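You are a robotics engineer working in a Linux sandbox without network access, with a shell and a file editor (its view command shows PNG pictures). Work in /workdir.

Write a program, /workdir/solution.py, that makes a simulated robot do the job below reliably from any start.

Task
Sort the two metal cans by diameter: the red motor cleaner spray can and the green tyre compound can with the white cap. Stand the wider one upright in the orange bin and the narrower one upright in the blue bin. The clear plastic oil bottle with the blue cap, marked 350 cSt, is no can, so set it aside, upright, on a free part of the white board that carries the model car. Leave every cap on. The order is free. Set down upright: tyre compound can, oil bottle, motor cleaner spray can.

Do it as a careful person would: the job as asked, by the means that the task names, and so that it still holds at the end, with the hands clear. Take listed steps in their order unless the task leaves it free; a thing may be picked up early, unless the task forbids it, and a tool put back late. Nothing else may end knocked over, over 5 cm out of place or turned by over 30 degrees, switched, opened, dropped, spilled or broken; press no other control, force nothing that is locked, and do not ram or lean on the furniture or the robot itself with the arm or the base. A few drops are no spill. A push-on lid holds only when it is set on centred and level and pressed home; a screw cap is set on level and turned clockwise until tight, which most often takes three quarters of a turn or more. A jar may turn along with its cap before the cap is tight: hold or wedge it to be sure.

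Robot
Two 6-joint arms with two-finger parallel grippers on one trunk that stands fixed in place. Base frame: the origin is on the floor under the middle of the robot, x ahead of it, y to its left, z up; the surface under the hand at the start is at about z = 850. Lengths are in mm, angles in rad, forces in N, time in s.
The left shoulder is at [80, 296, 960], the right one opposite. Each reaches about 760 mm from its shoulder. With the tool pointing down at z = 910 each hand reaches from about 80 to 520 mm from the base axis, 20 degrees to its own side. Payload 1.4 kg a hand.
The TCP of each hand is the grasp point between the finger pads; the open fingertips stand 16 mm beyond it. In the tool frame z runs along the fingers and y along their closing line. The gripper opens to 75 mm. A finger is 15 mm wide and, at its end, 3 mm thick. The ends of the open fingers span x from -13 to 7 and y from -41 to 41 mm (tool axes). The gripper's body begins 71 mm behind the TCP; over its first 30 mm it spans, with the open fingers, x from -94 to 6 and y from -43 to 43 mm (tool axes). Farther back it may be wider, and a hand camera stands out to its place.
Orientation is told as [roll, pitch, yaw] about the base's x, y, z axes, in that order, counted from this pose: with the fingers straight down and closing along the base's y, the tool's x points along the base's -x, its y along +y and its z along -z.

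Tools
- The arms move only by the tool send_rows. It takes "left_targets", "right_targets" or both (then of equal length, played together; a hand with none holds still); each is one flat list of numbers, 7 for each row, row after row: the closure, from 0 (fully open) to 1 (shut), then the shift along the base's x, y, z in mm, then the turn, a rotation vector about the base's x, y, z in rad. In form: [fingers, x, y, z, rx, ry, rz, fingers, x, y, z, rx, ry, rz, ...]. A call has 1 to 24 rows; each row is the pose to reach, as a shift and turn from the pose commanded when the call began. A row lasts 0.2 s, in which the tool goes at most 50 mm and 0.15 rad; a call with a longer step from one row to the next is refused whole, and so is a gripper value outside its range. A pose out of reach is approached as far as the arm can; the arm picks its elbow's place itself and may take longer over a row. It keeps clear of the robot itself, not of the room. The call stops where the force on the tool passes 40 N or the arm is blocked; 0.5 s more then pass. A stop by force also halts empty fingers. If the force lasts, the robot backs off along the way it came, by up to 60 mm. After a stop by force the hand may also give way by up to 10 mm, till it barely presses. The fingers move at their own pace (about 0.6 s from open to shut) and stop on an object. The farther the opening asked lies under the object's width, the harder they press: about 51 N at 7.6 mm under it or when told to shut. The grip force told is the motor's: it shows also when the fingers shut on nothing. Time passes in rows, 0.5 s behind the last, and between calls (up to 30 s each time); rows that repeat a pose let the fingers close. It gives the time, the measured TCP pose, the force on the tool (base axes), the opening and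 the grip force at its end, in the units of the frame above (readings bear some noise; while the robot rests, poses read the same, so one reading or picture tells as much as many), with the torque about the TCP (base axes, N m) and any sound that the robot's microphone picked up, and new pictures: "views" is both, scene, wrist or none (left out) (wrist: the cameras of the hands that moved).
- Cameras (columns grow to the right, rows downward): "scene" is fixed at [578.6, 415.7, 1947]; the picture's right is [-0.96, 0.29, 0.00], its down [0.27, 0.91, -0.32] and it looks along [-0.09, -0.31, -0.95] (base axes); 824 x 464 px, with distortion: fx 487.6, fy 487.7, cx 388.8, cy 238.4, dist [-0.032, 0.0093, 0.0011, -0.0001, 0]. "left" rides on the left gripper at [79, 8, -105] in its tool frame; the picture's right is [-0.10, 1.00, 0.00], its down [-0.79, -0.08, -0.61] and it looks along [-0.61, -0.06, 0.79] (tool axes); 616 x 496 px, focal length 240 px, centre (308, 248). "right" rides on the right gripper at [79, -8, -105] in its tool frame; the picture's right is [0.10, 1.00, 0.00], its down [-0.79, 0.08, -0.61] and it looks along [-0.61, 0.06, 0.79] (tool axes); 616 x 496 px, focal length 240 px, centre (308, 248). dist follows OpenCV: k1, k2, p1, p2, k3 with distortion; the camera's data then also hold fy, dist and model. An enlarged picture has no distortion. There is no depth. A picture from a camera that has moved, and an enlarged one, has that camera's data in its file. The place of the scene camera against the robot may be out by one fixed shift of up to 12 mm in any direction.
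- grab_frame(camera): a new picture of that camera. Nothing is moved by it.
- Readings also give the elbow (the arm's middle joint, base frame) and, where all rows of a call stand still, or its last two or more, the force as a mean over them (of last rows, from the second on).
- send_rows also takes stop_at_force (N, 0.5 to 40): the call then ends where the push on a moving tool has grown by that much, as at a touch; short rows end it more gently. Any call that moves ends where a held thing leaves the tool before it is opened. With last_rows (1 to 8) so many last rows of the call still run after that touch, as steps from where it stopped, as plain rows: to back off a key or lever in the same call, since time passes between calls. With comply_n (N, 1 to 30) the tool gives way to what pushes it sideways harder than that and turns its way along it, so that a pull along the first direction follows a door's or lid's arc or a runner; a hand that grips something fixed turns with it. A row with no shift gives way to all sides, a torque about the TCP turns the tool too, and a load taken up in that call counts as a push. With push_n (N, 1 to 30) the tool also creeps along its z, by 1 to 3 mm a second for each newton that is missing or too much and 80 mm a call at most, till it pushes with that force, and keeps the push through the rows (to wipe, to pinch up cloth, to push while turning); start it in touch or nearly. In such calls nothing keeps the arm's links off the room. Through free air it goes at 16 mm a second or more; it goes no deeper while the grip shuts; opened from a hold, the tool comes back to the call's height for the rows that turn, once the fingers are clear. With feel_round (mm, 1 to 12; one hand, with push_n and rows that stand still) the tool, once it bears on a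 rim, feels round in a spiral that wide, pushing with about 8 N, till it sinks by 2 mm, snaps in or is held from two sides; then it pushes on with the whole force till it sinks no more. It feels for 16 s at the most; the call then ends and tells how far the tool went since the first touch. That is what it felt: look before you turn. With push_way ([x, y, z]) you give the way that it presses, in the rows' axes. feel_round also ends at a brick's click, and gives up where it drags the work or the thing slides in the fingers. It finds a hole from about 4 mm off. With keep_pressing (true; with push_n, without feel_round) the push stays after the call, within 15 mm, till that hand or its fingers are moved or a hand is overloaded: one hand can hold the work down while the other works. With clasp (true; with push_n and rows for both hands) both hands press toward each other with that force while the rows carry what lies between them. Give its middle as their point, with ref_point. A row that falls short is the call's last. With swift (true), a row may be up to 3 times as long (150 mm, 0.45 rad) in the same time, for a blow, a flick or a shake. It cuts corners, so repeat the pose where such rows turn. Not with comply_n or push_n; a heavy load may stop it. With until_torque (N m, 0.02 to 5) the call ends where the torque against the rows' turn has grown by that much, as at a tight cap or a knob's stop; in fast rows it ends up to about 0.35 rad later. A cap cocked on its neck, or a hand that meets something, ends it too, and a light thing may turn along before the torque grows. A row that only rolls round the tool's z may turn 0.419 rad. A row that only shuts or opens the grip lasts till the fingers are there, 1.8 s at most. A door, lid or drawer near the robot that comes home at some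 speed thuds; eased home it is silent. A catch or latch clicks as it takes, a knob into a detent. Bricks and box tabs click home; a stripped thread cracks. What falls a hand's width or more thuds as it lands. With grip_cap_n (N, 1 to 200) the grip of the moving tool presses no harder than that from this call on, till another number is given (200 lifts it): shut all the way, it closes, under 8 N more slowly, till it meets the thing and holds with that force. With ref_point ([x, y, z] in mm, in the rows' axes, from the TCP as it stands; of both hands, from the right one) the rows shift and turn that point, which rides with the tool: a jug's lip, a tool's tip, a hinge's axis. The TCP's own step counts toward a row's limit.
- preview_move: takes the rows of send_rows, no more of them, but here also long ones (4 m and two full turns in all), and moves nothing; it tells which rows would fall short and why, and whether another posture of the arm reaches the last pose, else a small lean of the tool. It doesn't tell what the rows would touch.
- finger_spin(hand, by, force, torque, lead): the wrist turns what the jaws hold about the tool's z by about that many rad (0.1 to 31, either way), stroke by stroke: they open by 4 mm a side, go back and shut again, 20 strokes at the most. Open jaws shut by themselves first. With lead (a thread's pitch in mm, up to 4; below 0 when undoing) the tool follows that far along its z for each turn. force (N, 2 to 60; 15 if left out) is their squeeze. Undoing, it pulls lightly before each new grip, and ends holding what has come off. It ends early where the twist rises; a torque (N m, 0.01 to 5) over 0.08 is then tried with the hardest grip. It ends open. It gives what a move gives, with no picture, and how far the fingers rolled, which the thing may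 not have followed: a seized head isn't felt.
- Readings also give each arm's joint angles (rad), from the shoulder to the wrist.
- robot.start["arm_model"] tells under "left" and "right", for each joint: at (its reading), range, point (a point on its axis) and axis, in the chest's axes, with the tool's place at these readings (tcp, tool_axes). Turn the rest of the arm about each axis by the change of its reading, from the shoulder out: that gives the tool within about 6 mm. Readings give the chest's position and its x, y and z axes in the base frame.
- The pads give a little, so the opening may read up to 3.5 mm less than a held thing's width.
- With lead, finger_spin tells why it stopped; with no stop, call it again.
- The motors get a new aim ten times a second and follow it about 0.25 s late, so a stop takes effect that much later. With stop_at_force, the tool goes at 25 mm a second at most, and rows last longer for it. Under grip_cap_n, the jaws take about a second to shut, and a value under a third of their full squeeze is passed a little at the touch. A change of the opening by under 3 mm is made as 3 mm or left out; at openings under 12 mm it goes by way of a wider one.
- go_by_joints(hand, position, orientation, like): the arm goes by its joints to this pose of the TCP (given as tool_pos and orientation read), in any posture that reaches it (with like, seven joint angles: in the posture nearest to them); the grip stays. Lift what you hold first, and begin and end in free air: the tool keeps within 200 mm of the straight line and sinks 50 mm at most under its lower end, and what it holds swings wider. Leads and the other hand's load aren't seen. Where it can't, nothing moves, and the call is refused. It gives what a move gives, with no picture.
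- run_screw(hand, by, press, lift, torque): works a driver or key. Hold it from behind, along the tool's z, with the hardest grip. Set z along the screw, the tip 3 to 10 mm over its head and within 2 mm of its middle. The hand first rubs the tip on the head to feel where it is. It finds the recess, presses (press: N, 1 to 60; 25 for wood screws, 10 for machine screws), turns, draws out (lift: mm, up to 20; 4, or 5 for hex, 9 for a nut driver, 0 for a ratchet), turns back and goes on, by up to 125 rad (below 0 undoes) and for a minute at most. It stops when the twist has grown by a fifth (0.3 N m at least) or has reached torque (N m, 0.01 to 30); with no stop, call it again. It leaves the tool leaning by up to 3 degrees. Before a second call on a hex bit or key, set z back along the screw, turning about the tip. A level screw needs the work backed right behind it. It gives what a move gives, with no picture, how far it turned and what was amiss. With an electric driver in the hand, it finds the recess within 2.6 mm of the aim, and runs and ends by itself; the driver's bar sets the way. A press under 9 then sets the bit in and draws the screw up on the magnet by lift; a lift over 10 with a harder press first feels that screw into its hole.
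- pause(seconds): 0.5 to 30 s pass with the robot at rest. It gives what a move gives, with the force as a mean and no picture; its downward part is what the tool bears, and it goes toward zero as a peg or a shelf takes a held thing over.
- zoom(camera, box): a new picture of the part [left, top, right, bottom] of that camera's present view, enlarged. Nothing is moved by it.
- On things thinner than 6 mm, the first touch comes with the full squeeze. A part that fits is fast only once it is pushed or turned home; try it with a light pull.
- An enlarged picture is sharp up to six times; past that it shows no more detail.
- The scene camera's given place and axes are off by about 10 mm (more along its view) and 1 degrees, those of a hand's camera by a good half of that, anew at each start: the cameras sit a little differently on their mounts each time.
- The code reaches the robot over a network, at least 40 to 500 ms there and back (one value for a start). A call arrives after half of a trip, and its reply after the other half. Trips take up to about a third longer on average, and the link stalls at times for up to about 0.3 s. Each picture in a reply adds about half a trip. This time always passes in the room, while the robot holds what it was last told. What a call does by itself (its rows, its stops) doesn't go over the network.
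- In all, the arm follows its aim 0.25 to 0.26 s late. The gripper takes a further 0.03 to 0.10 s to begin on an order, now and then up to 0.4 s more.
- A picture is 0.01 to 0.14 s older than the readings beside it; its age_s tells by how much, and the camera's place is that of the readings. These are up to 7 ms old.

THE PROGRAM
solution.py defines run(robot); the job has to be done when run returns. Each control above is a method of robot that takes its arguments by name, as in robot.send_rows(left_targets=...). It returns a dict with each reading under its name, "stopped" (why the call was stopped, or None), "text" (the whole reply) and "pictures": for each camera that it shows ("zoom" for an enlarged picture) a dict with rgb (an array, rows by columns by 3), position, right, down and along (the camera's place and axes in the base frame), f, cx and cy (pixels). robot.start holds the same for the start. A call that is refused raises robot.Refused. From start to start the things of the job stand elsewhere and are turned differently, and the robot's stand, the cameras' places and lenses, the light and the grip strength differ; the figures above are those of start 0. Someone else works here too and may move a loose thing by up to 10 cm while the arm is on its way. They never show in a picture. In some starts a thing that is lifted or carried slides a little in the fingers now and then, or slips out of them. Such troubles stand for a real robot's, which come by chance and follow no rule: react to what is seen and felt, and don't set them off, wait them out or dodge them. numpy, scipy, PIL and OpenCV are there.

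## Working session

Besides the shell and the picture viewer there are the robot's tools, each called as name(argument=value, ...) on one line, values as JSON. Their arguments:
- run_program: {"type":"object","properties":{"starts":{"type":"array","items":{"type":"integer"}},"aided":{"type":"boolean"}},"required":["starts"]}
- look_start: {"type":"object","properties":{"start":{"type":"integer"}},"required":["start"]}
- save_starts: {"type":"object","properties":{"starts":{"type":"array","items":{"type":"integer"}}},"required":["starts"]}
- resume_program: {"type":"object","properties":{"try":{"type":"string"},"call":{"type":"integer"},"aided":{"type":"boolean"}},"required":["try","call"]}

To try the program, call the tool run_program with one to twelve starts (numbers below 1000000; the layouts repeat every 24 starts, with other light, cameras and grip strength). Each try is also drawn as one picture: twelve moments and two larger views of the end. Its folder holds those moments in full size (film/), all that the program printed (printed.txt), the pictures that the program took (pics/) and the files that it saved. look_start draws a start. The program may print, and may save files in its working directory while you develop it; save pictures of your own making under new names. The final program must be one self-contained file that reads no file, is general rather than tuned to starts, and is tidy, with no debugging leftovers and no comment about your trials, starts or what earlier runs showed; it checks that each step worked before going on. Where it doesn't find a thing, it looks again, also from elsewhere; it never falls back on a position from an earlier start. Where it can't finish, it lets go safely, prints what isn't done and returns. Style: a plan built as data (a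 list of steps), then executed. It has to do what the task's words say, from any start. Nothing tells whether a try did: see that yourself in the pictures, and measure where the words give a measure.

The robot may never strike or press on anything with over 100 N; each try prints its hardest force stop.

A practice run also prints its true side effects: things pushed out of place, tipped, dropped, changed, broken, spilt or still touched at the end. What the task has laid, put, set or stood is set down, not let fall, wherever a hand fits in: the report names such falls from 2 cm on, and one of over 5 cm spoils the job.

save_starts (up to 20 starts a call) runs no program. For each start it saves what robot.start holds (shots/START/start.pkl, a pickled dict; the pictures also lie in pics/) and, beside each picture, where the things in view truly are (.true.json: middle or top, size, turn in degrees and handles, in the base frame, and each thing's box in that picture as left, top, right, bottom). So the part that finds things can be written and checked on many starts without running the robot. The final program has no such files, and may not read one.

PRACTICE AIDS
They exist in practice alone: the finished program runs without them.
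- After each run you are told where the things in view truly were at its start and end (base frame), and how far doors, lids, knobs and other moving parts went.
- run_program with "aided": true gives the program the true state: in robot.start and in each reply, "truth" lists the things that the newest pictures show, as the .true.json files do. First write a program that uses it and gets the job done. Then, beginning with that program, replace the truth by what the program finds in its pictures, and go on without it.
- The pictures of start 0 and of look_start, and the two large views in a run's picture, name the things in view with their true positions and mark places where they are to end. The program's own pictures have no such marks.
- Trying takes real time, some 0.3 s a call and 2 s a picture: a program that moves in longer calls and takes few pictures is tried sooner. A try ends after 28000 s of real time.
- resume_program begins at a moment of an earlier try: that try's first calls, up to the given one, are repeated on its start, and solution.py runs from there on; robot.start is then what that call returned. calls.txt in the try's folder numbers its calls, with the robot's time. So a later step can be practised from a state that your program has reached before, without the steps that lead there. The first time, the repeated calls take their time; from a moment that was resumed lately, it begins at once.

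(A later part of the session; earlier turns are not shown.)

```bash
cd /workdir && cat p0_head.py p2_arm.py
```

```text
"""Sort two cans into bins by diameter and stand an oil bottle on the set-up board.

The scene camera maps the bench; each grasp and each set-down is then guided by the camera of
the hand that does it. Lengths are in mm, angles in rad, poses in the robot's base frame.
"""
from dataclasses import dataclass, field
from itertools import permutations, product

import cv2
import numpy as np
from scipy import ndimage
from scipy.spatial.distance import cdist
from scipy.spatial.transform import Rotation

TABLE = 850.0
UP = np.array([0.0, 0.0, 1.0])
DOWN = np.diag([-1.0, 1.0, -1.0])
SIDE = {"left": 1, "right": -1}


def turn(vector):
    return Rotation.from_rotvec(vector).as_matrix()


def turn_between(start, end):
    return Rotation.from_matrix(end @ start.T).as_rotvec()


def about_z(angle):
    return turn(np.multiply.outer(angle, UP))


def unit(vector):
    return vector / (np.linalg.norm(vector, axis=-1, keepdims=True) + 1e-9)


def tipping(start, end):
    """The shortest turn that takes one direction to another."""
    axis = np.cross(start, end)
    return turn(unit(axis) * np.arctan2(np.linalg.norm(axis), start @ end))


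def angle_between(first, second):
    return np.arccos(np.clip(unit(first) @ unit(second), -1, 1))


@dataclass
class Pose:
    pos: np.ndarray
    rot: np.ndarray = field(default_factory=lambda: np.eye(3))

    def __matmul__(self, other):
        return Pose(self.pos + self.rot @ other.pos, self.rot @ other.rot)

    def inverse(self):
        return Pose(-self.rot.T @ self.pos, self.rot.T)

    def apply(self, points):
        return self.pos + np.asarray(points) @ self.rot.T

    def shifted(self, shift):
        return Pose(self.pos + shift, self.rot)

    @property
    def axis(self):
        return self.rot[:, 2]


# ---------------------------------------------------------------- reach and clearance

OPEN, PALM, FINGER_EDGE, FINGER_END = 75.0, 71.0, 7.0, 16.0
UPPER_ARM, FOREARM, FOREARM_BEND, WRIST_LINK = 264.0, 252.3, 0.24, 74.0
WRIST, CAMERA = np.array([-43.5, 0.0, -166.6]), np.array([85.0, 0.0, -113.0])
BODY_HEIGHTS, BODY_FRONT = (960, 1020, 1100), (155, 115, 20)
SHOULDER_OUT, SHOULDER_HEIGHT = 20.0, 960.0
WANTED_CLEARANCE = 25.0
TALL = TABLE + 90
BLOCKED = 1000.0


class Setback(Exception):
    """A step did not work; the bench has to be looked at afresh."""


class Stuck(Setback):
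    """The arm cannot go on from its present posture."""


def arm_base(side):
    return np.array([60.0, 300.0 * SIDE[side], 0.0])


def bearing(side, point):
    away = point - arm_base(side)
    return np.arctan2(away[1], away[0])


def aim(yaw, pitch):
    """The tool's axes with the fingers raised from straight down by pitch, toward yaw."""
    return about_z(yaw) @ turn([0, -pitch, 0]) @ DOWN


def strain(side, positions, rotations):
    """The cost of each tool pose: it grows near the arm's limits and is BLOCKED beyond them, or at the robot's body."""
    wrist = positions + rotations @ WRIST - arm_base(side)
    out = unit(wrist * [1, 1, 0])
    across = np.stack([-out[..., 1], out[..., 0], out[..., 2]], -1)
    along = rotations[..., 2]
    sway = np.abs(np.arcsin(np.clip((along * across).sum(-1), -1, 1)))
    pitch = np.arctan2((along * out).sum(-1), along[..., 2]) % (2 * np.pi)
    roll = np.abs(np.arctan2((rotations[..., 0] * across).sum(-1), (rotations[..., 1] * across).sum(-1)))
    ahead = (wrist * out).sum(-1) - SHOULDER_OUT - WRIST_LINK * np.sin(pitch)
    above = wrist[..., 2] - SHOULDER_HEIGHT - WRIST_LINK * np.cos(pitch)
    span = np.hypot(ahead, above)
    upper = np.arctan2(ahead, above) - np.arccos(
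        np.clip((UPPER_ARM ** 2 + span ** 2 - FOREARM ** 2) / (2 * UPPER_ARM * span), -1, 1))
    fore = np.arctan2(ahead - UPPER_ARM * np.sin(upper), above - UPPER_ARM * np.cos(upper))
    margin = np.min([(UPPER_ARM + FOREARM - 8 - span) / 200, (span - 120) / 200, upper + 1.45,
                     1.48 - np.abs(pitch - fore - FOREARM_BEND), 1.48 - sway, 2.0 - roll], axis=0)
    camera = positions + rotations @ CAMERA
    at_body = camera[..., 0] < np.interp(camera[..., 2], BODY_HEIGHTS, BODY_FRONT)
    return 3 * (sway + roll) + 600 * np.maximum(0.26 - margin, 0) ** 2 + BLOCKED * ((margin < 0) | at_body)


def within_reach(side, pose):
    """The pose, drawn in toward its arm's base as far as it takes to reach it with ease."""
    steps = np.arange(0, 250, 5)
    positions = pose.pos + np.outer(steps, unit((arm_base(side) - pose.pos) * [1, 1, 0]))
    costs = strain(side, positions, np.broadcast_to(pose.rot, (len(steps), 3, 3))) + 0.4 * steps
    return Pose(positions[costs.argmin()], pose.rot)


def straightened(side, pose):
    """The pose with the fingers pointing straight out from the arm's base, at an easy pitch near their own."""
    return Pose(pose.pos, aim(bearing(side, pose.pos), np.clip(angle_between(pose.axis, -UP), 0.6, 1.3)))


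def rest_pose(side):
    return Pose(arm_base(side) + [110, 240 * SIDE[side], 1130], aim(1.14 * SIDE[side], 0.7))


def halfway(side, start, end):
    """The pose midway between two, with each wrist joint turned half of its way."""
    wrists = np.array([pose.apply(WRIST) for pose in (start, end)])
    angles = [Rotation.from_matrix(about_z(-bearing(side, wrist)) @ pose.rot @ DOWN).as_euler("YXZ")
              for wrist, pose in zip(wrists, (start, end))]
    bend = Rotation.from_euler("YXZ", np.mean(angles, axis=0)).as_matrix()
    return Pose((start.pos + end.pos) / 2, about_z(bearing(side, wrists.mean(0))) @ bend @ DOWN)


def climb(side, pose, height, straighten):
    """The path from a pose up to a height."""
    top = Pose(np.r_[pose.pos[:2], height], pose.rot)
    if height <= pose.pos[2]:
        return [pose]
    if not straighten:
        return [pose, within_reach(side, top)]
    top = within_reach(side, straightened(side, top))
    return [pose, halfway(side, pose, top), top]


def paths(side, start, goal):
    """Paths between two poses, the simplest and lowest first.

    They rise, cross, if need be on a curve or with the wrist straightened, and come down.
    """
    lowest = min(start.pos[2], goal.pos[2])
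    for straighten, height in product((False, True), np.arange(lowest, max(lowest + 1, 1260), 25)):
        rise, descent = (climb(side, end, height, straighten) for end in (start, goal))
        middle = halfway(side, rise[-1], descent[-1])
        inward = unit((arm_base(side) - middle.pos) * [1, 1, 0])
        for detour in ([], [middle], [middle.shifted(70 * inward)], [middle.shifted(-70 * inward)]):
            yield rise + detour + descent[::-1]


def sweep(path):
    """Closely spaced positions and rotations along a path of poses."""
    positions, rotations = [], []
    for start, end in zip(path, path[1:]):
        shift, rotation = end.pos - start.pos, turn_between(start.rot, end.rot)
        share = np.linspace(0, 1, 2 + int(max(np.linalg.norm(shift) / 14, np.linalg.norm(rotation) / 0.1)))[:, None]
        positions.append(start.pos + share * shift)
        rotations.append(turn(share * rotation) @ start.rot)
    return np.concatenate(positions), np.concatenate(rotations)


def hand_balls(gap):
    """The hand as balls (x, y, z, radius, is a finger) in the tool frame."""
    finger = [(2, 2, 11, 4), (-8, 2, 11, 4), (1, 3, -3, 5), (-16, 3, -5, 5), (-2, 7, -22, 8), (-28, 6, -24, 8),
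              (-5, 11, -46, 13), (-35, 10, -48, 13), (-62, 6, -48, 10), (-85, 6, -60, 10)]
    balls = [(x, s * (gap / 2 + y), z, r, 1) for x, y, z, r in finger for s in (-1, 1)]
    balls += [(x, y, -84, 18, 0) for x in (-10, -45, -80) for y in (-30, 0, 30)]
    balls += [(-44, 0, z, r, 0) for z, r in ((-120, 35), (-165, 35), (-205, 42), (-245, 45))]
    balls += [(-100, 0, -166, 35, 0), (20, 0, -110, 8, 0), (50, 0, -110, 8, 0), (*CAMERA, 19, 0)]
    return np.array(balls, float)


def loaded_balls(shape, held):
    """The hand and the skin of what it holds, as balls."""
    angle, z = np.meshgrid(np.arange(10) * np.pi / 5, np.linspace(0, shape.height - 25, 5))
    points = held.apply(vectors(shape.radius * np.cos(angle), shape.radius * np.sin(angle), z).reshape(-1, 3))
    return np.vstack([hand_balls(2 * shape.radius), np.column_stack([points, np.tile([1, 0], (len(points), 1))])])


@dataclass
class Room:
    """What is in the way: upright pillars (x, y, radius, top), and a floor for all but the fingers."""

    pillars: np.ndarray
    floor: float

    def gaps(self, side, path, balls):
        """The least gap that the balls keep on a path of tool poses, to the floor and to the pillars of each height.

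        The gap to the floor is negative, too, where the path leaves the arm's reach.
        """
        positions, rotations = sweep(path)
        beyond = np.count_nonzero(strain(side, positions[1:], rotations[1:]) >= BLOCKED)
        if beyond > 3:
            return {TABLE: -200.0 - 3 * beyond}
        centres = positions[:, None] + balls[:, :3] @ rotations.transpose(0, 2, 1)
        bottoms = centres[..., 2] - balls[:, 3]
        gap = (bottoms - np.where(balls[:, 4] > 0, TABLE + 3, self.floor)).min()
        gaps = {TABLE: min(gap, WANTED_CLEARANCE) - 30 * beyond}
        radii = np.broadcast_to(balls[:, 3], bottoms.shape)
        for top in np.unique(self.pillars[:, 3]):
            group, low = self.pillars[self.pillars[:, 3] == top], bottoms < top + WANTED_CLEARANCE
            if low.any():
                beside = (cdist(centres[low][:, :2], group[:, :2]) - group[:, 2]).min(1)
                above = centres[low][:, 2] - top
                apart = np.where((beside > 0) & (above > 0), np.hypot(beside, above), np.maximum(beside, above))
                gaps[top] = min((apart - radii[low]).min(), WANTED_CLEARANCE)
        return gaps

    def clearance(self, side, path, balls):
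        return min(self.gaps(side, path, balls).values())

    def cost(self, side, path, balls):
        """The cost of the narrowest gap on a path, with more for coming near what is tall enough to topple."""
        gaps = self.gaps(side, path, balls)
        least = min(gaps.values())
        tall = min([WANTED_CLEARANCE] + [gap for top, gap in gaps.items() if top > TALL])
        return ((WANTED_CLEARANCE - least) ** 2 + 2 * (WANTED_CLEARANCE - tall) ** 2) / 30 + BLOCKED * (least < -2)

    def route(self, side, start, goal, balls):
        """The first clear path from start to goal or else the widest, and whether that will do."""
        best, widest = None, -np.inf
        attainable = min(self.clearance(side, [end, end], balls) for end in (start, goal))
        for path in paths(side, start, goal):
            gap = self.clearance(side, path, balls)
            if gap > max(attainable, 0) - 3:
                return path, True
            if gap > widest + 2:
                best, widest = path, gap
        return best, widest > min(attainable, 3) - 3


def behind_capsule(eye, points, start, end, radius):
    """Which points a rod of this radius hides from the eye."""
    rays, rod, offset = points - eye, end - start, start - eye
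    rr, rd, dd = (rays * rays).sum(-1), rays @ rod, rod @ rod
    along_rod = np.clip((rd * (rays @ offset) - rr * (offset @ rod)) / (rr * dd - rd * rd + 1e-9), 0, 1)
    nearest = offset + along_rod[..., None] * rod
    along_ray = np.clip((nearest * rays).sum(-1) / rr, 0, 1)
    return np.linalg.norm(nearest - along_ray[..., None] * rays, axis=-1) < radius


# ---------------------------------------------------------------- the hands


def centred(held):
    """A pose in the tool frame, as the shut fingers force it: midway between them and parallel to them."""
    return Pose(held.pos * [1, 0, 1], tipping(held.axis, held.axis * [1, 0, 1]) @ held.rot)


class Hand:
    """One arm. Poses are true poses: the motors' reading, corrected by what the camera has seen."""

    def __init__(self, robot, side, readings):
        self.robot, self.side, self.readings = robot, side, readings
        self.error = Pose(np.zeros(3))
        self.mount = None
        self.closure = 0.0
        self.load, self.held = None, None
        self.wall, self.pattern = None, None

    def read(self, readings=None):
        readings = readings or self.readings
        rot = Rotation.from_euler("xyz", readings[self.side + "_orientation"]).as_matrix() @ DOWN
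        return Pose(np.array(readings[self.side + "_tool_pos"], float), rot)

    @property
    def pose(self):
        return self.read() @ self.error

    @property
    def load_pose(self):
        return self.pose @ self.held

    @property
    def gap(self):
        return self.readings[self.side + "_finger_gap"]

    @property
    def resting(self):
        return np.linalg.norm(self.pose.pos - rest_pose(self.side).pos) < 30

    @property
    def hold(self):
        """How far below its shoulder the fingers still reach along the load."""
        (x, _, z), (dx, _, dz) = self.held.pos, self.held.axis
        lowest = max((x - FINGER_EDGE) / max(-dx, 0.1), (z - FINGER_END) / max(-dz, 0.1))
        return self.load.shape.shoulder - lowest

    def balls(self):
        return loaded_balls(self.load.shape, self.held) if self.load else hand_balls(self.gap)

    def send(self, rows, **options):
        """Play rows of shifts and turns; a stop or a lost load is a Setback."""
        targets = [float(value) for row in rows for value in (self.closure, *row)]
        reply = self.robot.send_rows(**{self.side + "_targets": targets}, views="none", **options)
        self.readings.update(reply)
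        trace("send", self, reply)
        if self.load and self.gap < 8:
            name, self.load = self.load.name, None
            raise Setback(f"the {name} slipped out of the hand")
        if reply["stopped"]:
            raise Setback(reply["stopped"])

    def change_to(self, target):
        """The shift and the turn that take the hand to a pose."""
        start, end = self.read(), target @ self.error.inverse()
        return np.r_[end.pos - start.pos, turn_between(start.rot, end.rot)]

    def glide(self, change, step):
        """Make a change of pose in eased rows."""
        count = int(np.ceil(max(np.linalg.norm(change[:3]), 320 * np.linalg.norm(change[3:]), 1) / step))
        shares = np.cumsum([0, 0.5] + [1.0] * (count - 1) + [0.5]) / count
        for first in range(0, count + 1, 24):
            self.send(np.outer(shares[first + 1:first + 25] - shares[first], change))

    def move(self, target, step=35.0, tolerance=10.0):
        """Go straight to a pose and make up for the joints' friction; back off from what does not give way."""
        for attempt in range(3):
            change = self.change_to(target)
            self.glide(change, step)
            offset = self.pose.pos - target.pos
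            miss, push = np.linalg.norm(offset), unit(offset) @ self.readings[self.side + "_force"]
            trace("short", attempt, miss, push, offset)
            if miss < tolerance:
                return
            if attempt and miss > 12 and push > 12 and offset[2] > -6:
                self.glide(-3 * change * [1, 1, 1, 0, 0, 0], step)
                raise Setback(f"something is in the way of the {self.side} hand")
        if miss > 50:
            raise Stuck(f"the {self.side} hand fell {miss:.0f} mm short")

    def follow(self, path, step=35.0):
        for waypoint in path:
            change = self.change_to(waypoint)
            if np.linalg.norm(change[:3]) > 6 or np.linalg.norm(change[3:]) > 0.04:
                self.move(waypoint, step)

    def unwind(self, target):
        """Go to a pose by the joints, in a posture like the one at the start."""
        angles = Rotation.from_matrix(target.rot @ DOWN).as_euler("xyz")
        like = self.robot.start[self.side + "_joint angles"]
        self.readings.update(self.robot.go_by_joints(
            hand=self.side, position=target.pos.tolist(), orientation=angles.tolist(), like=like))

    def sink(self, rows, change=np.zeros(6)):
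        """Creep down until the load bears on something, making a small change of pose; gives how far it sank."""
        height = self.pose.pos[2]
        shares = np.minimum(np.arange(1, rows + 1) / 4, 1)
        self.send(np.outer(shares, change), push_n=2, push_way=[0, 0, -1])
        return height - self.pose.pos[2]

    def set_gap(self, gap):
        self.closure = float(np.clip(1 - gap / OPEN, 0, 1))
        self.send(np.zeros((4, 6)))

    def view(self):
        reply = self.robot.grab_frame(camera=self.side)
        return View(reply["pictures"][self.side], self.pose @ self.mount @ self.read().inverse())

    def calibrate(self):
        """Find how the camera really sits on the hand from where it sees the open fingers."""
        tries = []
        start = self.robot.start
        for reply, tool in ((self.robot.grab_frame(camera=self.side), self.read()), (start, self.read(start))):
            view = View(reply["pictures"][self.side])
            guess, = search(view, FINGERS, tool.pos + grid([-18] * 3, [18] * 3, 3), tool.rot, 2)
            seen, score = fit(view, FINGERS, guess, [8] * 3 + [0.01] * 3, prior=tool, reaches=(4, 3, 2, 1.5))
            tries.append((score, seen.inverse() @ tool))
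        score, mount = max(tries, key=lambda found: found[0])
        trace("mount", self.side, [t[0] for t in tries], [t[1].pos for t in tries])
        self.mount = mount if score > SURE_FIT else Pose(np.zeros(3))

    def behind_palm(self, eye, points):
        tool = self.pose.inverse()
        start, ends = tool.apply(eye), tool.apply(points)
        share = (start[0] - FINGER_EDGE) / np.maximum(start[0] - ends[..., 0], 1e-6)
        return (share < 1) & (start[2] + share * (ends[..., 2] - start[2]) < 6 - PALM)

    def hides(self, eye, points):
        """Which points lie behind the palm, the fingers or the load, seen from the eye."""
        tool = self.pose.inverse()
        start, ends = tool.apply(eye), tool.apply(points)
        hidden = self.behind_palm(eye, points)
        if self.load:
            hidden |= self.load.hides(eye, points, self.load_pose)
        for y in np.outer([-1, 1], [self.gap / 2 + 2, self.gap / 2 + 8]).ravel():
            share = (y - start[1]) / (ends[..., 1] - start[1] + 1e-6)
            x, z = (start[i] + share * (ends[..., i] - start[i]) for i in (0, 2))
            hidden |= (share > 0) & (share < 1) & (z < 19) & (x < 10) & (x > z - 35)
        return hidden

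    def trust(self, seen, actual):
        """Correct the hand's pose so that something seen at one pose comes to lie at its actual one."""
        self.error = self.read().inverse() @ actual @ seen.inverse() @ self.pose

    def take(self, item):
        """Note how a container sits in the shut fingers, and what its wall looks like from the hand."""
        self.load, self.held = item, self.pose.inverse() @ item.pose
        pose, view = self.pose @ centred(self.held), self.view()
        wall = item.shape.wall(pose.inverse().apply(view.camera.pos))
        points = pose.apply(wall)
        self.wall = wall[(view.contains(view.project(points)) & ~self.behind_palm(view.camera.pos, points)).all(1)]
        self.pattern, = patterns(view, self.wall, pose.pos[None], pose.rot[None])

    def check_load(self, view, hidden):
        """See how far the load has slid, by its edges and its print.

        A swing between the fingers shows poorly, so it needs a far better match.
        """
        def best(near, shifts, swings):
            found = []
            for lean in turn(np.outer(swings, closing)):
                positions = tool.pos + (near.pos - tool.pos + shifts @ axes) @ lean.T
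                rotations = np.tile(lean @ near.rot, (len(shifts), 1, 1))
                scores = (match(view, shape, positions, rotations, 2.5, hidden)
                          + patterns(view, self.wall, positions, rotations) @ self.pattern) / 2
                scores -= angle_between(rotations[0, :, 2], expected.axis)
                found.append((scores.max(), Pose(positions[scores.argmax()], rotations[0])))
            return max(found, key=lambda result: result[0])

        shape, tool = self.load.shape, self.pose
        expected = tool @ centred(self.held)
        if shape.seen_end_on(expected, view.camera.pos):
            return
        closing, overhang = tool.rot[:, 1], shape.height - self.held.inverse().pos[2]
        axes = np.array([np.cross(closing, expected.axis), closing, expected.axis])
        _, guess = best(expected, grid([-24, -2, -overhang - 15], [24, 2, 12], 3), np.linspace(-0.4, 0.4, 5))
        score, guess = best(guess, grid([-3, -2, -2], [3, 2, 2], 1), np.linspace(-0.1, 0.1, 5))
        seen, _ = fit(view, shape, guess, [0.7, 4, 0.7, 0.06, 0.005, 0.005], hidden, pivot=tool.pos,
                      reaches=(3, 2, 1.5), axes=axes)
        trace("load", self.load, seen, score, view, self)
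        if score > GOOD_FIT and not shape.seen_end_on(seen, view.camera.pos):
            self.held = tool.inverse() @ Pose(seen.pos, tipping(expected.axis, seen.axis) @ expected.rot)
```

```bash
cd /workdir && cat p5_steps.py
```

```text
# ---------------------------------------------------------------- the steps

MOST_ATTEMPTS = 9
MOST_SETBACKS = 40
LEAST_HOLD = 11.0


class Worker:
    """The robot at the bench. Each public method is a step, which raises a Setback if it did not work."""

    def __init__(self, robot):
        readings = dict(robot.start)
        self.hands = {side: Hand(robot, side, readings) for side in SIDE}
        self.bench = Bench(robot)
        self.hand, self.move, self.origin = None, None, None

    def _travel(self, hand, goal, must=False):
        """Go to a pose by a clear way or, if the hand must get there, by the best there is."""
        for floor in (SMALL_THINGS_TOP, LOWEST_FLOOR):
            path, clear = self.bench.room(hand.load, floor=floor).route(hand.side, hand.pose, goal, hand.balls())
            trace("route", [p.pos for p in path[1:]], clear)
            if clear:
                break
        if not clear and not must:
            raise Setback(f"there is no clear way for the {hand.side} hand")
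        hand.follow(path[1:], step=22 if hand.load else 35)

    def _sight(self, thing, limit, view=None, faint=False):
        """Find a thing with the hand's camera within a limit of its place, and correct the hand's pose by it."""
        hand, shape = self.hand, thing.shape
        view = view or hand.view()
        focus = self.move.target.pos if hand.load else thing.middle
        behind_others = self.bench.hidden_in(view, thing, hand.load)

        def hidden(points):
            far = np.linalg.norm(points - focus, axis=-1) > 190
            return far | hand.hides(view.camera.pos, points) | behind_others(points)

        boxy = isinstance(shape, Box)
        window = 110 if thing in self.bench.bins and limit > 20 else 1.5 * limit
        lean = 0.01 if not boxy and shape.seen_end_on(thing.pose, view.camera.pos) else 0.04
        slack = [8, 8, 8, lean, lean, lean if boxy or not thing.standing else 0.015]
        points = thing.pose.pos + grid([-window, -window, -16], [window, window, 16], 4)
        found = []
        for guess in [thing.pose] + search(view, shape, points, thing.pose.rot, 4 if boxy else 3, 2, hidden):
            seen, score = fit(view, shape, guess, slack, hidden, prior=thing.pose, pivot=hand.pose.apply(WRIST))
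            found.append((seen, score, np.linalg.norm((seen.apply(thing.pose.inverse().apply(focus)) - focus)[:2])))
        seen, score, offset = max(found, key=lambda result: result[1] - 0.1 * result[2] / window)
        trace("sight", thing, seen, score, view, hand, offset)
        if score < (WEAK_FIT if faint or not thing.standing else GOOD_FIT) or offset > limit:
            return False
        hand.trust(seen, thing.pose)
        thing.sighted = True
        return True

    def _check_load(self):
        hand, view = self.hand, self.hand.view()
        behind_others = self.bench.hidden_in(view, hand.load)
        hand.check_load(view, lambda points: behind_others(points) | hand.behind_palm(view.camera.pos, points))
        return view

    def _line_up(self, height):
        """Hold the load just over its target; tells whether the goal is still seen there."""
        hand, goal = self.hand, self.move.goal
        above = self.move.target.shifted(height * UP)
        for _ in range(3):
            hand.move(above @ hand.held.inverse(), step=15, tolerance=6)
            view = self._check_load()
            if goal and not self._sight(goal, 12, view, faint=True):
                return False
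            trace("miss", height, hand.load_pose.pos - above.pos)
            if np.linalg.norm((hand.load_pose.pos - above.pos)[:2]) < 5:
                break
        return True

    def _lower(self, target, goal=None):
        """Let the load down until it bears on something; gives how far above the target that is."""
        hand = self.hand
        height = hand.load_pose.pos[2] - target.pos[2]
        for _ in range(8):
            rows = 11 if height > 45 else 6 + int(max(height, 0) / 3)
            change = hand.change_to(target.shifted(height * UP) @ hand.held.inverse()) * (height > 12)
            sunk = hand.sink(rows, change)
            view = self._check_load()
            if goal and height - sunk > 12:
                self._sight(goal, 8, view, faint=True)
            height = hand.load_pose.pos[2] - target.pos[2]
            trace("touch", rows, sunk, hand.load_pose.pos - target.pos)
            if sunk < 2.5:
                break
        return height

    def _let_go(self, target):
        hand, item = self.hand, self.hand.load
        item.pose = Pose(np.r_[hand.load_pose.pos[:2], target.pos[2]], target.rot)
        hand.load = None
        hand.set_gap(release_opening(item))

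    def unfold(self):
        """Raise the hands straight out from among the things and turn them forward."""
        for side, hand in self.hands.items():
            start = hand.pose
            hand.move(Pose(np.r_[start.pos[:2] - [6, 0], max(start.pos[2], TABLE + 135)], start.rot), tolerance=25)
            raised = Pose(np.r_[start.pos[:2] - [15, 0], 1090], aim(bearing(side, start.pos), 0.7))
            hand.move(within_reach(side, raised))

    def retire(self):
        """Take the hands to the sides, out of the scene camera's view."""
        for hand in self.hands.values():
            try:
                if not hand.resting:
                    self._travel(hand, rest_pose(hand.side), must=True)
            except Stuck:
                trace("UNWIND", hand.side)
                hand.unwind(rest_pose(hand.side))

    def calibrate(self):
        for hand in self.hands.values():
            hand.calibrate()

    def survey(self):
        """Find everything; look again for what is missing, then with each hand's camera."""
        bench = self.bench
        bench.survey()
        if bench.missing():
            bench.survey()
        for side, self.hand in self.hands.items():
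            if not bench.missing():
                break
            self._travel(self.hand, Pose(np.array([250.0, 230.0 * SIDE[side], 1060.0]), aim(0, 0.4)))
            any(self._sight(thing, 35) for thing in bench.items + bench.bins if thing.pose)
            view = self.hand.view()
            for thing in bench.missing():
                bench.find(thing, view)
            self.retire()
        bench.map_surroundings()
        bench.assign_goals()

    def approach(self, item):
        """Choose the hand and the grip, and go to where its camera has the container in view."""
        item.attempts += 1
        self.move = plan_move(self.bench, item) if item.pose and item.goal.pose else None
        if self.move is None:
            if item.pose and not item.standing:
                item.missed_at.append(item.pose.pos)
            raise Setback(f"there is no clear way to take the {item.name}")
        trace("move", self.move)
        item.failed_ways.append(self.move.grasp.axis)
        self.hand = hand = self.hands[self.move.side]
        hand.closure = 1 - jaw_opening(item) / OPEN
        self._travel(hand, backed(self.move.grasp, LOOK_OUT))
        if not self._sight(item, 28 if item.attempts == 1 else 40):
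            item.missed_at.append(item.pose.pos)
            item.diameter = 0.0
            raise Setback(f"the {item.name} is not where it was")

    def grasp(self, item):
        """Close in by stages, looking at each, and grip. From close by it may show too little; then the grip tells."""
        hand = self.hand
        for distance in (85, 50, 25, 0):
            target = backed(self.move.grasp, distance)
            for _ in range(3):
                hand.move(target, step=15, tolerance=6 + distance / 15)
                if not self._sight(item, 10) and distance > (0 if item.standing else 50):
                    raise Setback(f"the {item.name} is not where it was")
                miss = target.inverse().apply(hand.pose.pos)
                trace("miss", distance, miss)
                if abs(miss[1]) < 2 + distance / 20 and np.linalg.norm(miss) < 4.5 + distance / 8:
                    break
        hand.set_gap(0)
        if abs(hand.gap + 1.5 - 2 * item.shape.radius) > 6:
            raise Setback(f"the fingers closed to {hand.gap:.0f} mm, not on the {item.name}")
        hand.take(item)
        self.origin, item.set_down = item.pose, False

    def lift(self, item):
        hand = self.hand
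        level = tipping(item.pose.axis, UP) if item.standing else np.eye(3)
        hand.move(Pose(item.pose.pos + 25 * UP, level @ item.pose.rot) @ hand.held.inverse(), step=12)
        hand.move(within_reach(hand.side, hand.pose.shifted((CARRY_HEIGHT - hand.load_pose.pos[2]) * UP)), step=20)
        self._check_load()
        trace("hold", hand.hold)
        if item.standing and hand.hold < LEAST_HOLD:
            raise Setback(f"the {item.name} has slid too far in the fingers to be carried")

    def carry(self, item):
        """Bring the load over its place, following the goal if that has been moved."""
        hand, bench, move = self.hand, self.bench, self.move
        for attempt in range(4):
            room = bench.room(without=item, floor=move.floor)
            _, found = plan_target(hand.side, item, hand.held, destinations(hand.side, bench, item), room)
            if found is None:
                raise Setback(f"there is no clear way to set the {item.name} down")
            move.target, move.goal = found
            if move.goal is None:
                self._travel(hand, hover(hand.side, move.target, hand.held))
                self._line_up(45)
                return
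            self._travel(hand, viewpoint(hand, move, room))
            on_board = move.goal is bench.board
            if self._sight(move.goal, 55 if attempt else 40 if on_board else 25, self._check_load()):
                if self._line_up(25 if on_board else 62) or attempt >= 2:
                    return
                hand.move(hover(hand.side, move.target, hand.held), step=15)
            elif not on_board:
                bench.take_overview()
                bench.find(move.goal)
                if move.goal.pose is None:
                    break
        raise Setback(f"the {item.goal.name} is not where it was")

    def set_down(self, item):
        move = self.move
        if self._lower(move.target, move.goal) > (21 if move.goal else 30):
            raise Setback(f"the {item.name} met something above its place")
        self._let_go(move.target)
        item.set_down, item.failed_ways = move.goal is not None, []

    def withdraw(self):
        hand, self.hand = self.hand, None
        if hand and not hand.resting:
            room = self.bench.room(without=self.move and self.move.item)
            first, second = way_out(hand.side, hand.pose, hand.balls(), room)
            hand.move(first, step=10, tolerance=20)
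            hand.move(second, step=20, tolerance=20)

    def confirm(self, item):
        if self.move.goal and not self.bench.in_place(item):
            raise Setback(f"the {item.name} does not stand in its place")

    def put_back(self):
        """Set a load down where it came from or, should that have failed, where it is; open the hand."""
        hand = self.hand
        if hand and hand.load:
            self._check_load()
            target, self.origin, load = self.origin, None, hand.load_pose
            if target is None:
                target = Pose(np.r_[load.pos[:2], self.bench.support(load.pos)], load.rot)
            elif np.linalg.norm((load.pos - target.pos)[:2]) > 25:
                self._travel(hand, hover(hand.side, target, hand.held), must=True)
            self._lower(target)
            self._let_go(target)
        elif hand and hand.closure == 1:
            hand.set_gap(min(hand.gap + 25, OPEN))


# ---------------------------------------------------------------- the plan

OPENING = [("unfold",), ("retire",), ("calibrate",), ("survey",)]
RECOVERY = [("put_back",), ("withdraw",), ("retire",), ("survey",)]


def steps_for(item):
    return [("approach", item), ("grasp", item), ("lift", item), ("carry", item), ("set_down", item),
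            ("withdraw",), ("retire",), ("survey",), ("confirm", item)]


def build_plan(bench):
    """The steps that remain: first for the containers that stand, then for any that has fallen over."""
    waiting = [item for item in bench.items if item.pose and item.goal.pose and item.attempts < MOST_ATTEMPTS
               and not (item.set_down and bench.in_place(item))]
    order = choose_order(bench, [item for item in waiting if item.standing])
    order += [item for item in waiting if not item.standing]
    return [step for item in order for step in steps_for(item)]


def run(robot):
    worker = Worker(robot)
    plan, setbacks = OPENING, 0
    while plan and setbacks < MOST_SETBACKS:
        try:
            for action, *arguments in plan:
                trace("step", action, *[item.name for item in arguments])
                getattr(worker, action)(*arguments)
            plan = build_plan(worker.bench)
        except (Setback, robot.Refused) as setback:
            print(f"Setback: {setback}.")
            trace("SETBACK", setback)
            plan, setbacks = RECOVERY if worker.bench.overview else OPENING, setbacks + 1
    for item in worker.bench.items:
        if worker.bench.in_place(item):
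            print(f"Done: the {item.name} ({item.diameter:.0f} mm across) stands in its place, the {item.goal.name}.")
        else:
            print(f"NOT done: the {item.name} does not stand in its place.")
```

```bash
cd /workdir && cat p1_vision.py
```

```text
# ---------------------------------------------------------------- pictures and edge models

LIGHT, RED, ORANGE, BLUE, GREEN, YELLOW, HAZE, CHANGED = range(8)
CONTRAST = np.array([0.17, 0.12, 0.11, 0.12, 0.05, 0.1, 0.025])
WEAK_FIT, GOOD_FIT, SURE_FIT = 0.22, 0.34, 0.47
SIDE_SLANT = 0.45


class View:
    """A picture as white-balanced colour channels, with its camera.

    HAZE is the slight darkening that clear plastic brings to a light surface.
    """

    def __init__(self, picture, correction=None):
        self.data = picture
        axes = np.column_stack([picture[name] for name in ("right", "down", "along")])
        self.camera = Pose(np.array(picture["position"], float), axes)
        if correction is not None:
            self.camera = correction @ self.camera
        rgb = cv2.GaussianBlur(picture["rgb"].astype(np.float32), (0, 0), 0.7)
        grey = rgb.mean(2) / np.percentile(rgb.mean(2), 85)
        pixels = rgb[::4, ::4].reshape(-1, 3)
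        plain = pixels[(pixels.min(1) > 50) & (pixels.max(1) < 248) & (np.ptp(pixels, axis=1) < 0.3 * pixels.max(1))]
        if len(plain) > 50:
            cast = np.median(plain / plain.sum(1, keepdims=True), axis=0)
            rgb = np.minimum(rgb * (cast.max() / cast), 255)
        r, g, b = np.moveaxis(rgb / np.percentile(rgb.mean(2), 85), 2, 0)
        bare = cv2.erode(np.minimum(np.minimum(r, g), b), np.ones((5, 5))) > 0.6
        ground = cv2.blur(grey * bare, (31, 31)) / (cv2.blur(bare * 1.0, (31, 31)) + 1e-3)
        self.channels = np.maximum(0, np.stack([
            (r + g + b) / 3, r - g - np.clip(3 * (g - b), 0, g), np.minimum(r - g, 2 * (g - b)), b - r,
            np.minimum(g - r, 2 * (g - b) + 0.1), np.minimum(r, g) - b, 1 + bare * (ground - grey), 0 * r,
        ])).astype(np.float32)
        self.size = np.array(rgb.shape[1::-1])

    def compare(self, earlier):
        """Mark what differs from an earlier picture of the same camera."""
        self.channels[CHANGED] = np.abs(self.channels[:HAZE] - earlier.channels[:HAZE]).max(0) > 0.14

    def project(self, points):
        points = np.asarray(points)
        offsets = (points - self.camera.pos.astype(points.dtype)).reshape(-1, 3)
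        x, y, depth = self.camera.rot.T.astype(points.dtype) @ offsets.T
        depth = np.maximum(depth, 1.0)
        x, y = x / depth, y / depth
        if "dist" in self.data:
            k1, k2, p1, p2, k3 = map(float, self.data["dist"])
            rr = np.minimum(x * x + y * y, 2.0)
            scale = 1 + rr * (k1 + rr * (k2 + rr * k3))
            x, y = (x * scale + 2 * p1 * x * y + p2 * (rr + 2 * x * x),
                    y * scale + 2 * p2 * x * y + p1 * (rr + 2 * y * y))
        fx, fy, cx, cy = (float(self.data.get(key, self.data["f"])) for key in ("f", "fy", "cx", "cy"))
        return np.stack([fx * x + cx - 0.5, fy * y + cy - 0.5], -1).reshape(*points.shape[:-1], 2)

    def contains(self, pixels):
        x, y = pixels[..., 0], pixels[..., 1]
        return (x > 2) & (y > 2) & (x < self.size[0] - 3) & (y < self.size[1] - 3)

    def sample(self, channel, pixels):
        """The values of one channel, or of a channel for each point, at rows of pixels."""
        width, height = map(int, self.size)
        x = np.clip(pixels[..., 0], 0, width - 1).astype(np.float32)
        y = (np.clip(pixels[..., 1], 0, height - 1) + channel * height).astype(np.float32)
        return cv2.remap(self.channels.reshape(-1, width), x, y, cv2.INTER_LINEAR, borderMode=cv2.BORDER_REPLICATE)

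    def tint(self, channel, points, extent):
        """How much of a colour shows within an extent of each point."""
        size = 1 + int(2 * extent * self.pixels_per_mm(np.array([450.0, 0.0, TABLE])))
        x, y = np.clip(self.project(points), 0, self.size - 1).astype(int).T
        return cv2.blur(self.channels[channel], (size, size))[y, x]

    def pixels_per_mm(self, point):
        return self.data["f"] / np.linalg.norm(point - self.camera.pos)


def vectors(x, y, z):
    return np.stack(np.broadcast_arrays(x, y, z), -1).astype(np.float32)


class Round:
    """A body of revolution, standing on its origin, described by the edges that it shows.

    shoulder: the height from which on it narrows
    sides: (z0, z1, radius, channel), stretches of the outline that have this colour inside
    bands: (z, radius, channel, sign), rings where the colour begins (+1) or ends (-1) going up
    discs: (z, radius, channel, sign, slant), circles with more (+1) or less (-1) of the colour
    inside, which show while the view slants from the axis by less than this
    band_slant: the slant from which on the bands show
    cap: (z, radius, channel), a plain top of this colour
    """

    def __init__(self, radius, height, shoulder, sides, bands, discs, band_slant=0.3, cap=None):
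        self.radius, self.height, self.shoulder, self.cap = radius, height, shoulder, cap
        rows = []
        for z0, z1, r, channel in sides:
            rows += [(z, r, 0, s, -1, 0, SIDE_SLANT, np.pi, channel)
                     for z in np.linspace(z0, z1, 3 + int((z1 - z0) / 8)) for s in (-1, 1)]
        for z, r, channel, sign in bands:
            rows += [(z, r, 0, s, 0, sign, band_slant, np.pi, channel) for s in np.linspace(-0.75, 0.75, 13)]
        for z, r, channel, sign, slant in discs:
            rows += [(z, r, a, 0, -sign, 0, 0, slant, channel) for a in np.linspace(0, 6, 23)]
        self.rows = np.array(rows, np.float32)
        self.channel = self.rows[:, -1].astype(int)

    def cap_evidence(self, view, pose):
        """Seen from above: 1 where its cap is an even patch that stands out all round, -1 where it is not."""
        if not self.cap or angle_between(pose.axis, view.camera.pos - pose.pos) > SIDE_SLANT:
            return 0.0
        z, radius, channel = self.cap
        radii = np.r_[np.linspace(0.1, 0.8, 8) * radius, radius + np.arange(1, 11)]
        r, angle = np.meshgrid(radii, np.linspace(0, 6, 23))
        values = view.sample(channel, view.project(pose.apply(vectors(r * np.cos(angle), r * np.sin(angle), z))))
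        low, high = np.percentile(values[:, :8], [10, 90])
        evenness = low / (high + CONTRAST[channel] / 4)
        set_off = np.mean(values[:, 8:].min(1) < 0.75 * low)
        return np.interp(min(evenness, set_off - 0.1), [0.45, 0.7], [-1, 1])

    def wall(self, eye):
        """Rows of twelve points on the side of its wall that faces the eye."""
        angle, z = np.meshgrid(np.arctan2(eye[1], eye[0]) + np.linspace(-0.8, 0.8, 12), np.arange(4, self.shoulder, 2))
        return vectors(self.radius * np.cos(angle), self.radius * np.sin(angle), z)

    def seen_end_on(self, pose, eye):
        """Whether the eye is so near its axis that its lean cannot be told."""
        return np.sin(angle_between(pose.axis, eye - pose.apply(self.height / 2 * UP))) < np.sin(SIDE_SLANT)

    def edges(self, eyes, pick=slice(None)):
        """Points, directions toward more colour, tangents and visibility, seen from each eye."""
        z, r, fixed, share, outward, upward, least, most, _ = self.rows[pick].T
        away = np.hypot(eyes[:, :1], eyes[:, 1:2]) + 1e-3
        angle = np.arctan2(eyes[:, 1:2], eyes[:, :1]) + fixed + share * np.arccos(np.minimum(r / away, 1))
        cos, sin = np.cos(angle), np.sin(angle)
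        side, slant = np.abs(share) == 1, np.arctan2(away, eyes[:, 2:] - z)
        upward = upward * np.maximum(1, 0.5 * (least < 0.3) / np.maximum(slant, 0.08))
        return (vectors(r * cos, r * sin, z), vectors(outward * cos, outward * sin, upward),
                vectors(-sin * ~side, cos * ~side, side), (slant >= least) & (slant < most))


class Box:
    """A box standing on its origin, described by level edges on its four sides.

    lines: (z, inset, facing, slope, channel, sign); an edge shows where its side faces the camera
    (facing 1), faces away (-1) or either (0), seen at this slope from the vertical or more,
    with more (+1) or less (-1) of the colour inside
    disc: (x, y, z, radius), a light circle on its top
    """

    def __init__(self, size, height, lines, spacing, disc=None):
        self.half, self.height = np.array(size) / 2, height
        self.radius = np.hypot(*self.half)
        rows = []
        for z, inset, facing, slope, channel, sign in lines:
            half = self.half - inset
            for a, b in ((1, 0), (-1, 0), (0, 1), (0, -1)):
                reach = half[abs(a)] - 8
                rows += [(a * half[0] + abs(b) * t, b * half[1] + abs(a) * t, z, a, b, facing, slope, sign, channel)
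                         for t in np.linspace(-reach, reach, int(2 * reach / spacing))]
        if disc:
            x, y, z, r = disc
            rows += [(x + r * np.cos(t), y + r * np.sin(t), z, np.cos(t), np.sin(t), 0, 0, 1, LIGHT)
                     for t in np.linspace(-1.9, 1.9, 50)]
        self.rows = np.array(rows, np.float32)
        self.channel = self.rows[:, -1].astype(int)

    def edges(self, eyes, pick=slice(None)):
        x, y, z, a, b, facing, slope, sign, _ = self.rows[pick].T
        dx, dy, dz = eyes[:, :1] - x, eyes[:, 1:2] - y, eyes[:, 2:] - z
        seen = facing * (dx * a + dy * b) >= slope * dz
        rise = (self.height - z) / np.maximum(dz, 1)
        through_top = (np.abs(x + rise * dx) < self.half[0] - 4) & (np.abs(y + rise * dy) < self.half[1] - 4)
        seen &= (facing >= 0) | (z == self.height) | through_top
        x, a, b = (np.broadcast_to(part, seen.shape) for part in (x, a, b))
        return vectors(x, y, z), vectors(-a * sign, -b * sign, 0), vectors(-b, a, 0), seen


def parts_bin(colour):
    return Box((95, 150), 50, spacing=7, lines=[
        (50, 0, -1, 0, colour, 1), (0, 1, 1, 0, colour, 1), (50, 0, 1, 0.35, LIGHT, 1), (3, 4, -1, 0.35, LIGHT, 1)])


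class Fingers:
    """The outline of the open fingers near their tips, in the tool frame: dark on a lighter ground."""

    LINES = (((-6.5, 36.9, 10.0), (-40.5, 38.9, -27.0), -1),
             ((7.5, 40.0, 13.0), (7.5, 42.9, -3.0), 1),
             ((7.5, 44.0, -11.0), (7.5, 56.5, -41.0), 1))

    def __init__(self):
        rows = []
        for s in (-1, 1):
            for start, end, outward in self.LINES:
                start, end = np.array(start) * [1, s, 1], np.array(end) * [1, s, 1]
                rows += [(point, (0, s * outward, 0), unit(end - start)) for point in np.linspace(start, end, 10)]
        self.rows = np.array(rows, np.float32)
        self.channel = np.full(len(rows), LIGHT)

    def edges(self, eyes, pick=slice(None)):
        rows = np.broadcast_to(self.rows[pick], (len(eyes),) + self.rows[pick].shape)
        return rows[:, :, 0], rows[:, :, 1], rows[:, :, 2], np.ones(rows.shape[:2], bool)


def placed_edges(view, shape, positions, rotations, hidden=None, pick=slice(None)):
    """A shape's edges at many poses, in the base frame, and which of them the picture shows."""
    eyes = np.einsum("kji,kj->ki", rotations, view.camera.pos - positions).astype(np.float32)
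    *local, seen = shape.edges(eyes, pick)
    turns = np.ascontiguousarray(rotations.transpose(0, 2, 1), np.float32)
    points, inward, tangents = (part @ turns for part in local)
    points = points + positions[:, None].astype(np.float32)
    seen = seen & view.contains(view.project(points))
    if hidden is not None:
        seen &= ~hidden(points)
    return points, inward, tangents, seen


def match(view, shape, positions, rotations, width, hidden=None, pick=slice(None)):
    """How well each pose agrees with the picture, up to 1, by the contrast across its edges."""
    channel = shape.channel[pick]
    doubt = len(channel) * min(0.08, 9 / len(shape.channel))
    scores = []
    for i in range(0, len(positions), 500):
        points, inward, _, seen = placed_edges(view, shape, positions[i:i + 500], rotations[i:i + 500], hidden, pick)
        inside, outside = (view.sample(channel, view.project(points + s * float(width) * inward)) for s in (1, -1))
        agreement = np.tanh((inside - outside) / CONTRAST[channel]) * seen
        scores.append(agreement.sum(1) / (seen.sum(1) + doubt))
    return np.concatenate(scores)


def rate(view, shape, pose, width, hidden=None):
    return match(view, shape, pose.pos[None], pose.rot[None], width, hidden)[0]


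def patterns(view, wall, positions, rotations):
    """What is printed on a wall at each pose: the steps in brightness up four strips of it, as a unit vector."""
    turns = rotations.transpose(0, 2, 1).astype(np.float32)
    points = wall.reshape(-1, 3) @ turns + positions[:, None].astype(np.float32)
    light = np.log(view.sample(LIGHT, view.project(points)) + 0.1).reshape(len(points), -1, 4, 3).mean(3)
    return unit(np.tanh(2 * (light[:, 2:] - light[:, :-2])).reshape(len(points), -1))


def search(view, shape, points, rotations, width, count=1, hidden=None, height=0.0):
    """The best few poses, well apart, out of every point combined with every rotation.

    The points are those of the shape's axis at the given height.
    """
    if not len(points):
        return []
    rotations = np.reshape(rotations, (-1, 3, 3))
    points, rotations = np.repeat(points, len(rotations), 0), np.tile(rotations, (len(points), 1, 1))
    positions = points - height * rotations[:, :, 2]
    if len(positions) > 4000:
        rough = match(view, shape, positions, rotations, width, hidden, slice(None, None, 4))
        keep = np.argsort(-rough)[:2500]
        positions, rotations = positions[keep], rotations[keep]
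    scores = match(view, shape, positions, rotations, width, hidden)
    found = []
    while len(found) < count and np.isfinite(scores.max()):
        best = scores.argmax()
        found.append(Pose(positions[best], rotations[best]))
        scores[np.linalg.norm(positions - positions[best], axis=1) < 30] = -np.inf
    return found


def fit(view, shape, pose, slack, hidden=None, prior=None, pivot=None, reaches=(8, 6, 4, 3, 2, 1.5), axes=np.eye(3)):
    """Refine a pose by drawing its edges onto those of the picture; gives the pose and its score.

    slack: how far the pose may be from the prior, as shifts along the axes and turns about them at the pivot
    """
    prior = prior or pose
    anchor = np.zeros(3) if pivot is None else prior.inverse().apply(pivot)
    springs = np.kron(np.eye(2), axes) / np.maximum(slack, 1e-4)[:, None]
    stiffness = springs.T @ springs
    for reach in reaches:
        points, inward, tangents, seen = (
            part[0] for part in placed_edges(view, shape, pose.pos[None], pose.rot[None], hidden))
        points, inward, tangents = (part[seen].astype(float) for part in (points, inward, tangents))
        channel = shape.channel[seen]
        if len(points) < 8:
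            return pose, 0.0
        pixels = view.project(points)
        normals = unit(view.project(points + tangents) - pixels)[:, ::-1] * [1, -1]
        normals *= np.sign(((view.project(points + inward) - pixels) * normals).sum(1))[:, None]
        span = max(2.0, reach * view.pixels_per_mm(points.mean(0)))
        steps = np.linspace(-span, span, 41)
        lines = pixels[:, None] + steps[:, None] * normals[:, None]
        rise = (view.sample(channel[:, None], lines + 1.2 * normals[:, None])
                - view.sample(channel[:, None], lines - 1.2 * normals[:, None]))
        best = (rise * (1 - 0.4 * (steps / span) ** 2)).argmax(1)
        strength = np.clip(rise[np.arange(len(best)), best] / (0.6 * CONTRAST[channel]), 0, 1) ** 2
        strength *= (best > 0) & (best < len(steps) - 1)
        centre = pose.apply(anchor)
        by_shift = np.stack([((view.project(points + e) - pixels) * normals).sum(1) for e in np.eye(3)], 1)
        jacobian = np.hstack([by_shift, np.cross(points - centre, by_shift)])
        offset = np.r_[centre - prior.apply(anchor), turn_between(prior.rot, pose.rot)]
        change = np.zeros(6)
        for tolerance in (span, span / 2, span / 4, span / 4):
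            weights = strength / (1 + ((steps[best] - jacobian @ change) / max(tolerance, 0.7)) ** 2) ** 2 / 2
            change = np.linalg.solve((jacobian.T * weights) @ jacobian + stiffness,
                                     (jacobian.T * weights) @ steps[best] - stiffness @ offset)
        rot = turn(change[3:]) @ pose.rot
        pose = Pose(centre + change[:3] - rot @ anchor, rot)
    return pose, rate(view, shape, pose, max(2.0, 2 / view.pixels_per_mm(pose.pos)), hidden)


def grid(low, high, step):
    """Points between two corners, at most one step apart."""
    axes = [np.linspace(a, b, 1 + int(np.ceil((b - a) / step))) for a, b in zip(low, high)]
    return np.stack(np.meshgrid(*axes), -1).reshape(-1, 3)


SPRAY_CAN = Round(33, 193, 160, sides=[(8, 62, 32.4, RED), (114, 149, 32.4, RED)],
                  bands=[(4.2, 32.4, RED, 1), (66.8, 32.4, RED, -1), (110, 32.4, RED, 1), (154.2, 32.4, RED, -1)],
                  discs=[(159, 30, LIGHT, -1, 0.45), (177, 16.5, LIGHT, 1, 0.42)], band_slant=0.09)
TYRE_CAN = Round(26, 94, 71, sides=[(13, 46, 25.8, GREEN), (56, 65, 25.8, GREEN)],
                 bands=[(7.2, 25.8, LIGHT, 1), (9.8, 25.8, YELLOW, -1), (49.5, 25.8, YELLOW, 1),
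                        (52.5, 25.8, LIGHT, -1), (68.3, 25.8, LIGHT, 1), (68.3, 25.8, GREEN, -1)],
                 discs=[(93, 17.5, LIGHT, 1, 0.7), (71, 24, LIGHT, -1, 0.33)], cap=(93, 17.5, LIGHT))
OIL_BOTTLE = Round(18.5, 113, 81, sides=[(60.5, 68.5, 18, BLUE), (99, 110, 12.7, BLUE)],
                   bands=[(15, 18, YELLOW, -1), (58.6, 18, BLUE, 1), (70.5, 18, BLUE, -1), (97, 12.7, BLUE, 1)],
                   discs=[(112.6, 12.7, BLUE, 1, 0.7)], cap=(112.6, 12.7, BLUE))
CLEAR_CUP = Round(24, 58, 58, sides=[], bands=[], discs=[(58, 23.5, HAZE, 1, 0.8)])
ORANGE_BIN, BLUE_BIN = parts_bin(ORANGE), parts_bin(BLUE)
BOARD = Box((419, 295), 17, spacing=10, lines=[(17, 0, 0, 0, LIGHT, 1), (3, 0, 1, 0.55, LIGHT, -1)])
CHEST_PLATE = Box((238, 853), 40, spacing=18, disc=(-86.6, 0, 44, 43.2),
                  lines=[(40, 0, -1, 0, LIGHT, -1), (40, 0, 1, 0, LIGHT, 1)])
CHEST_PLATE_POSE = Pose(np.array([49.3, 0.0, 834.0]))
FINGERS = Fingers()
```

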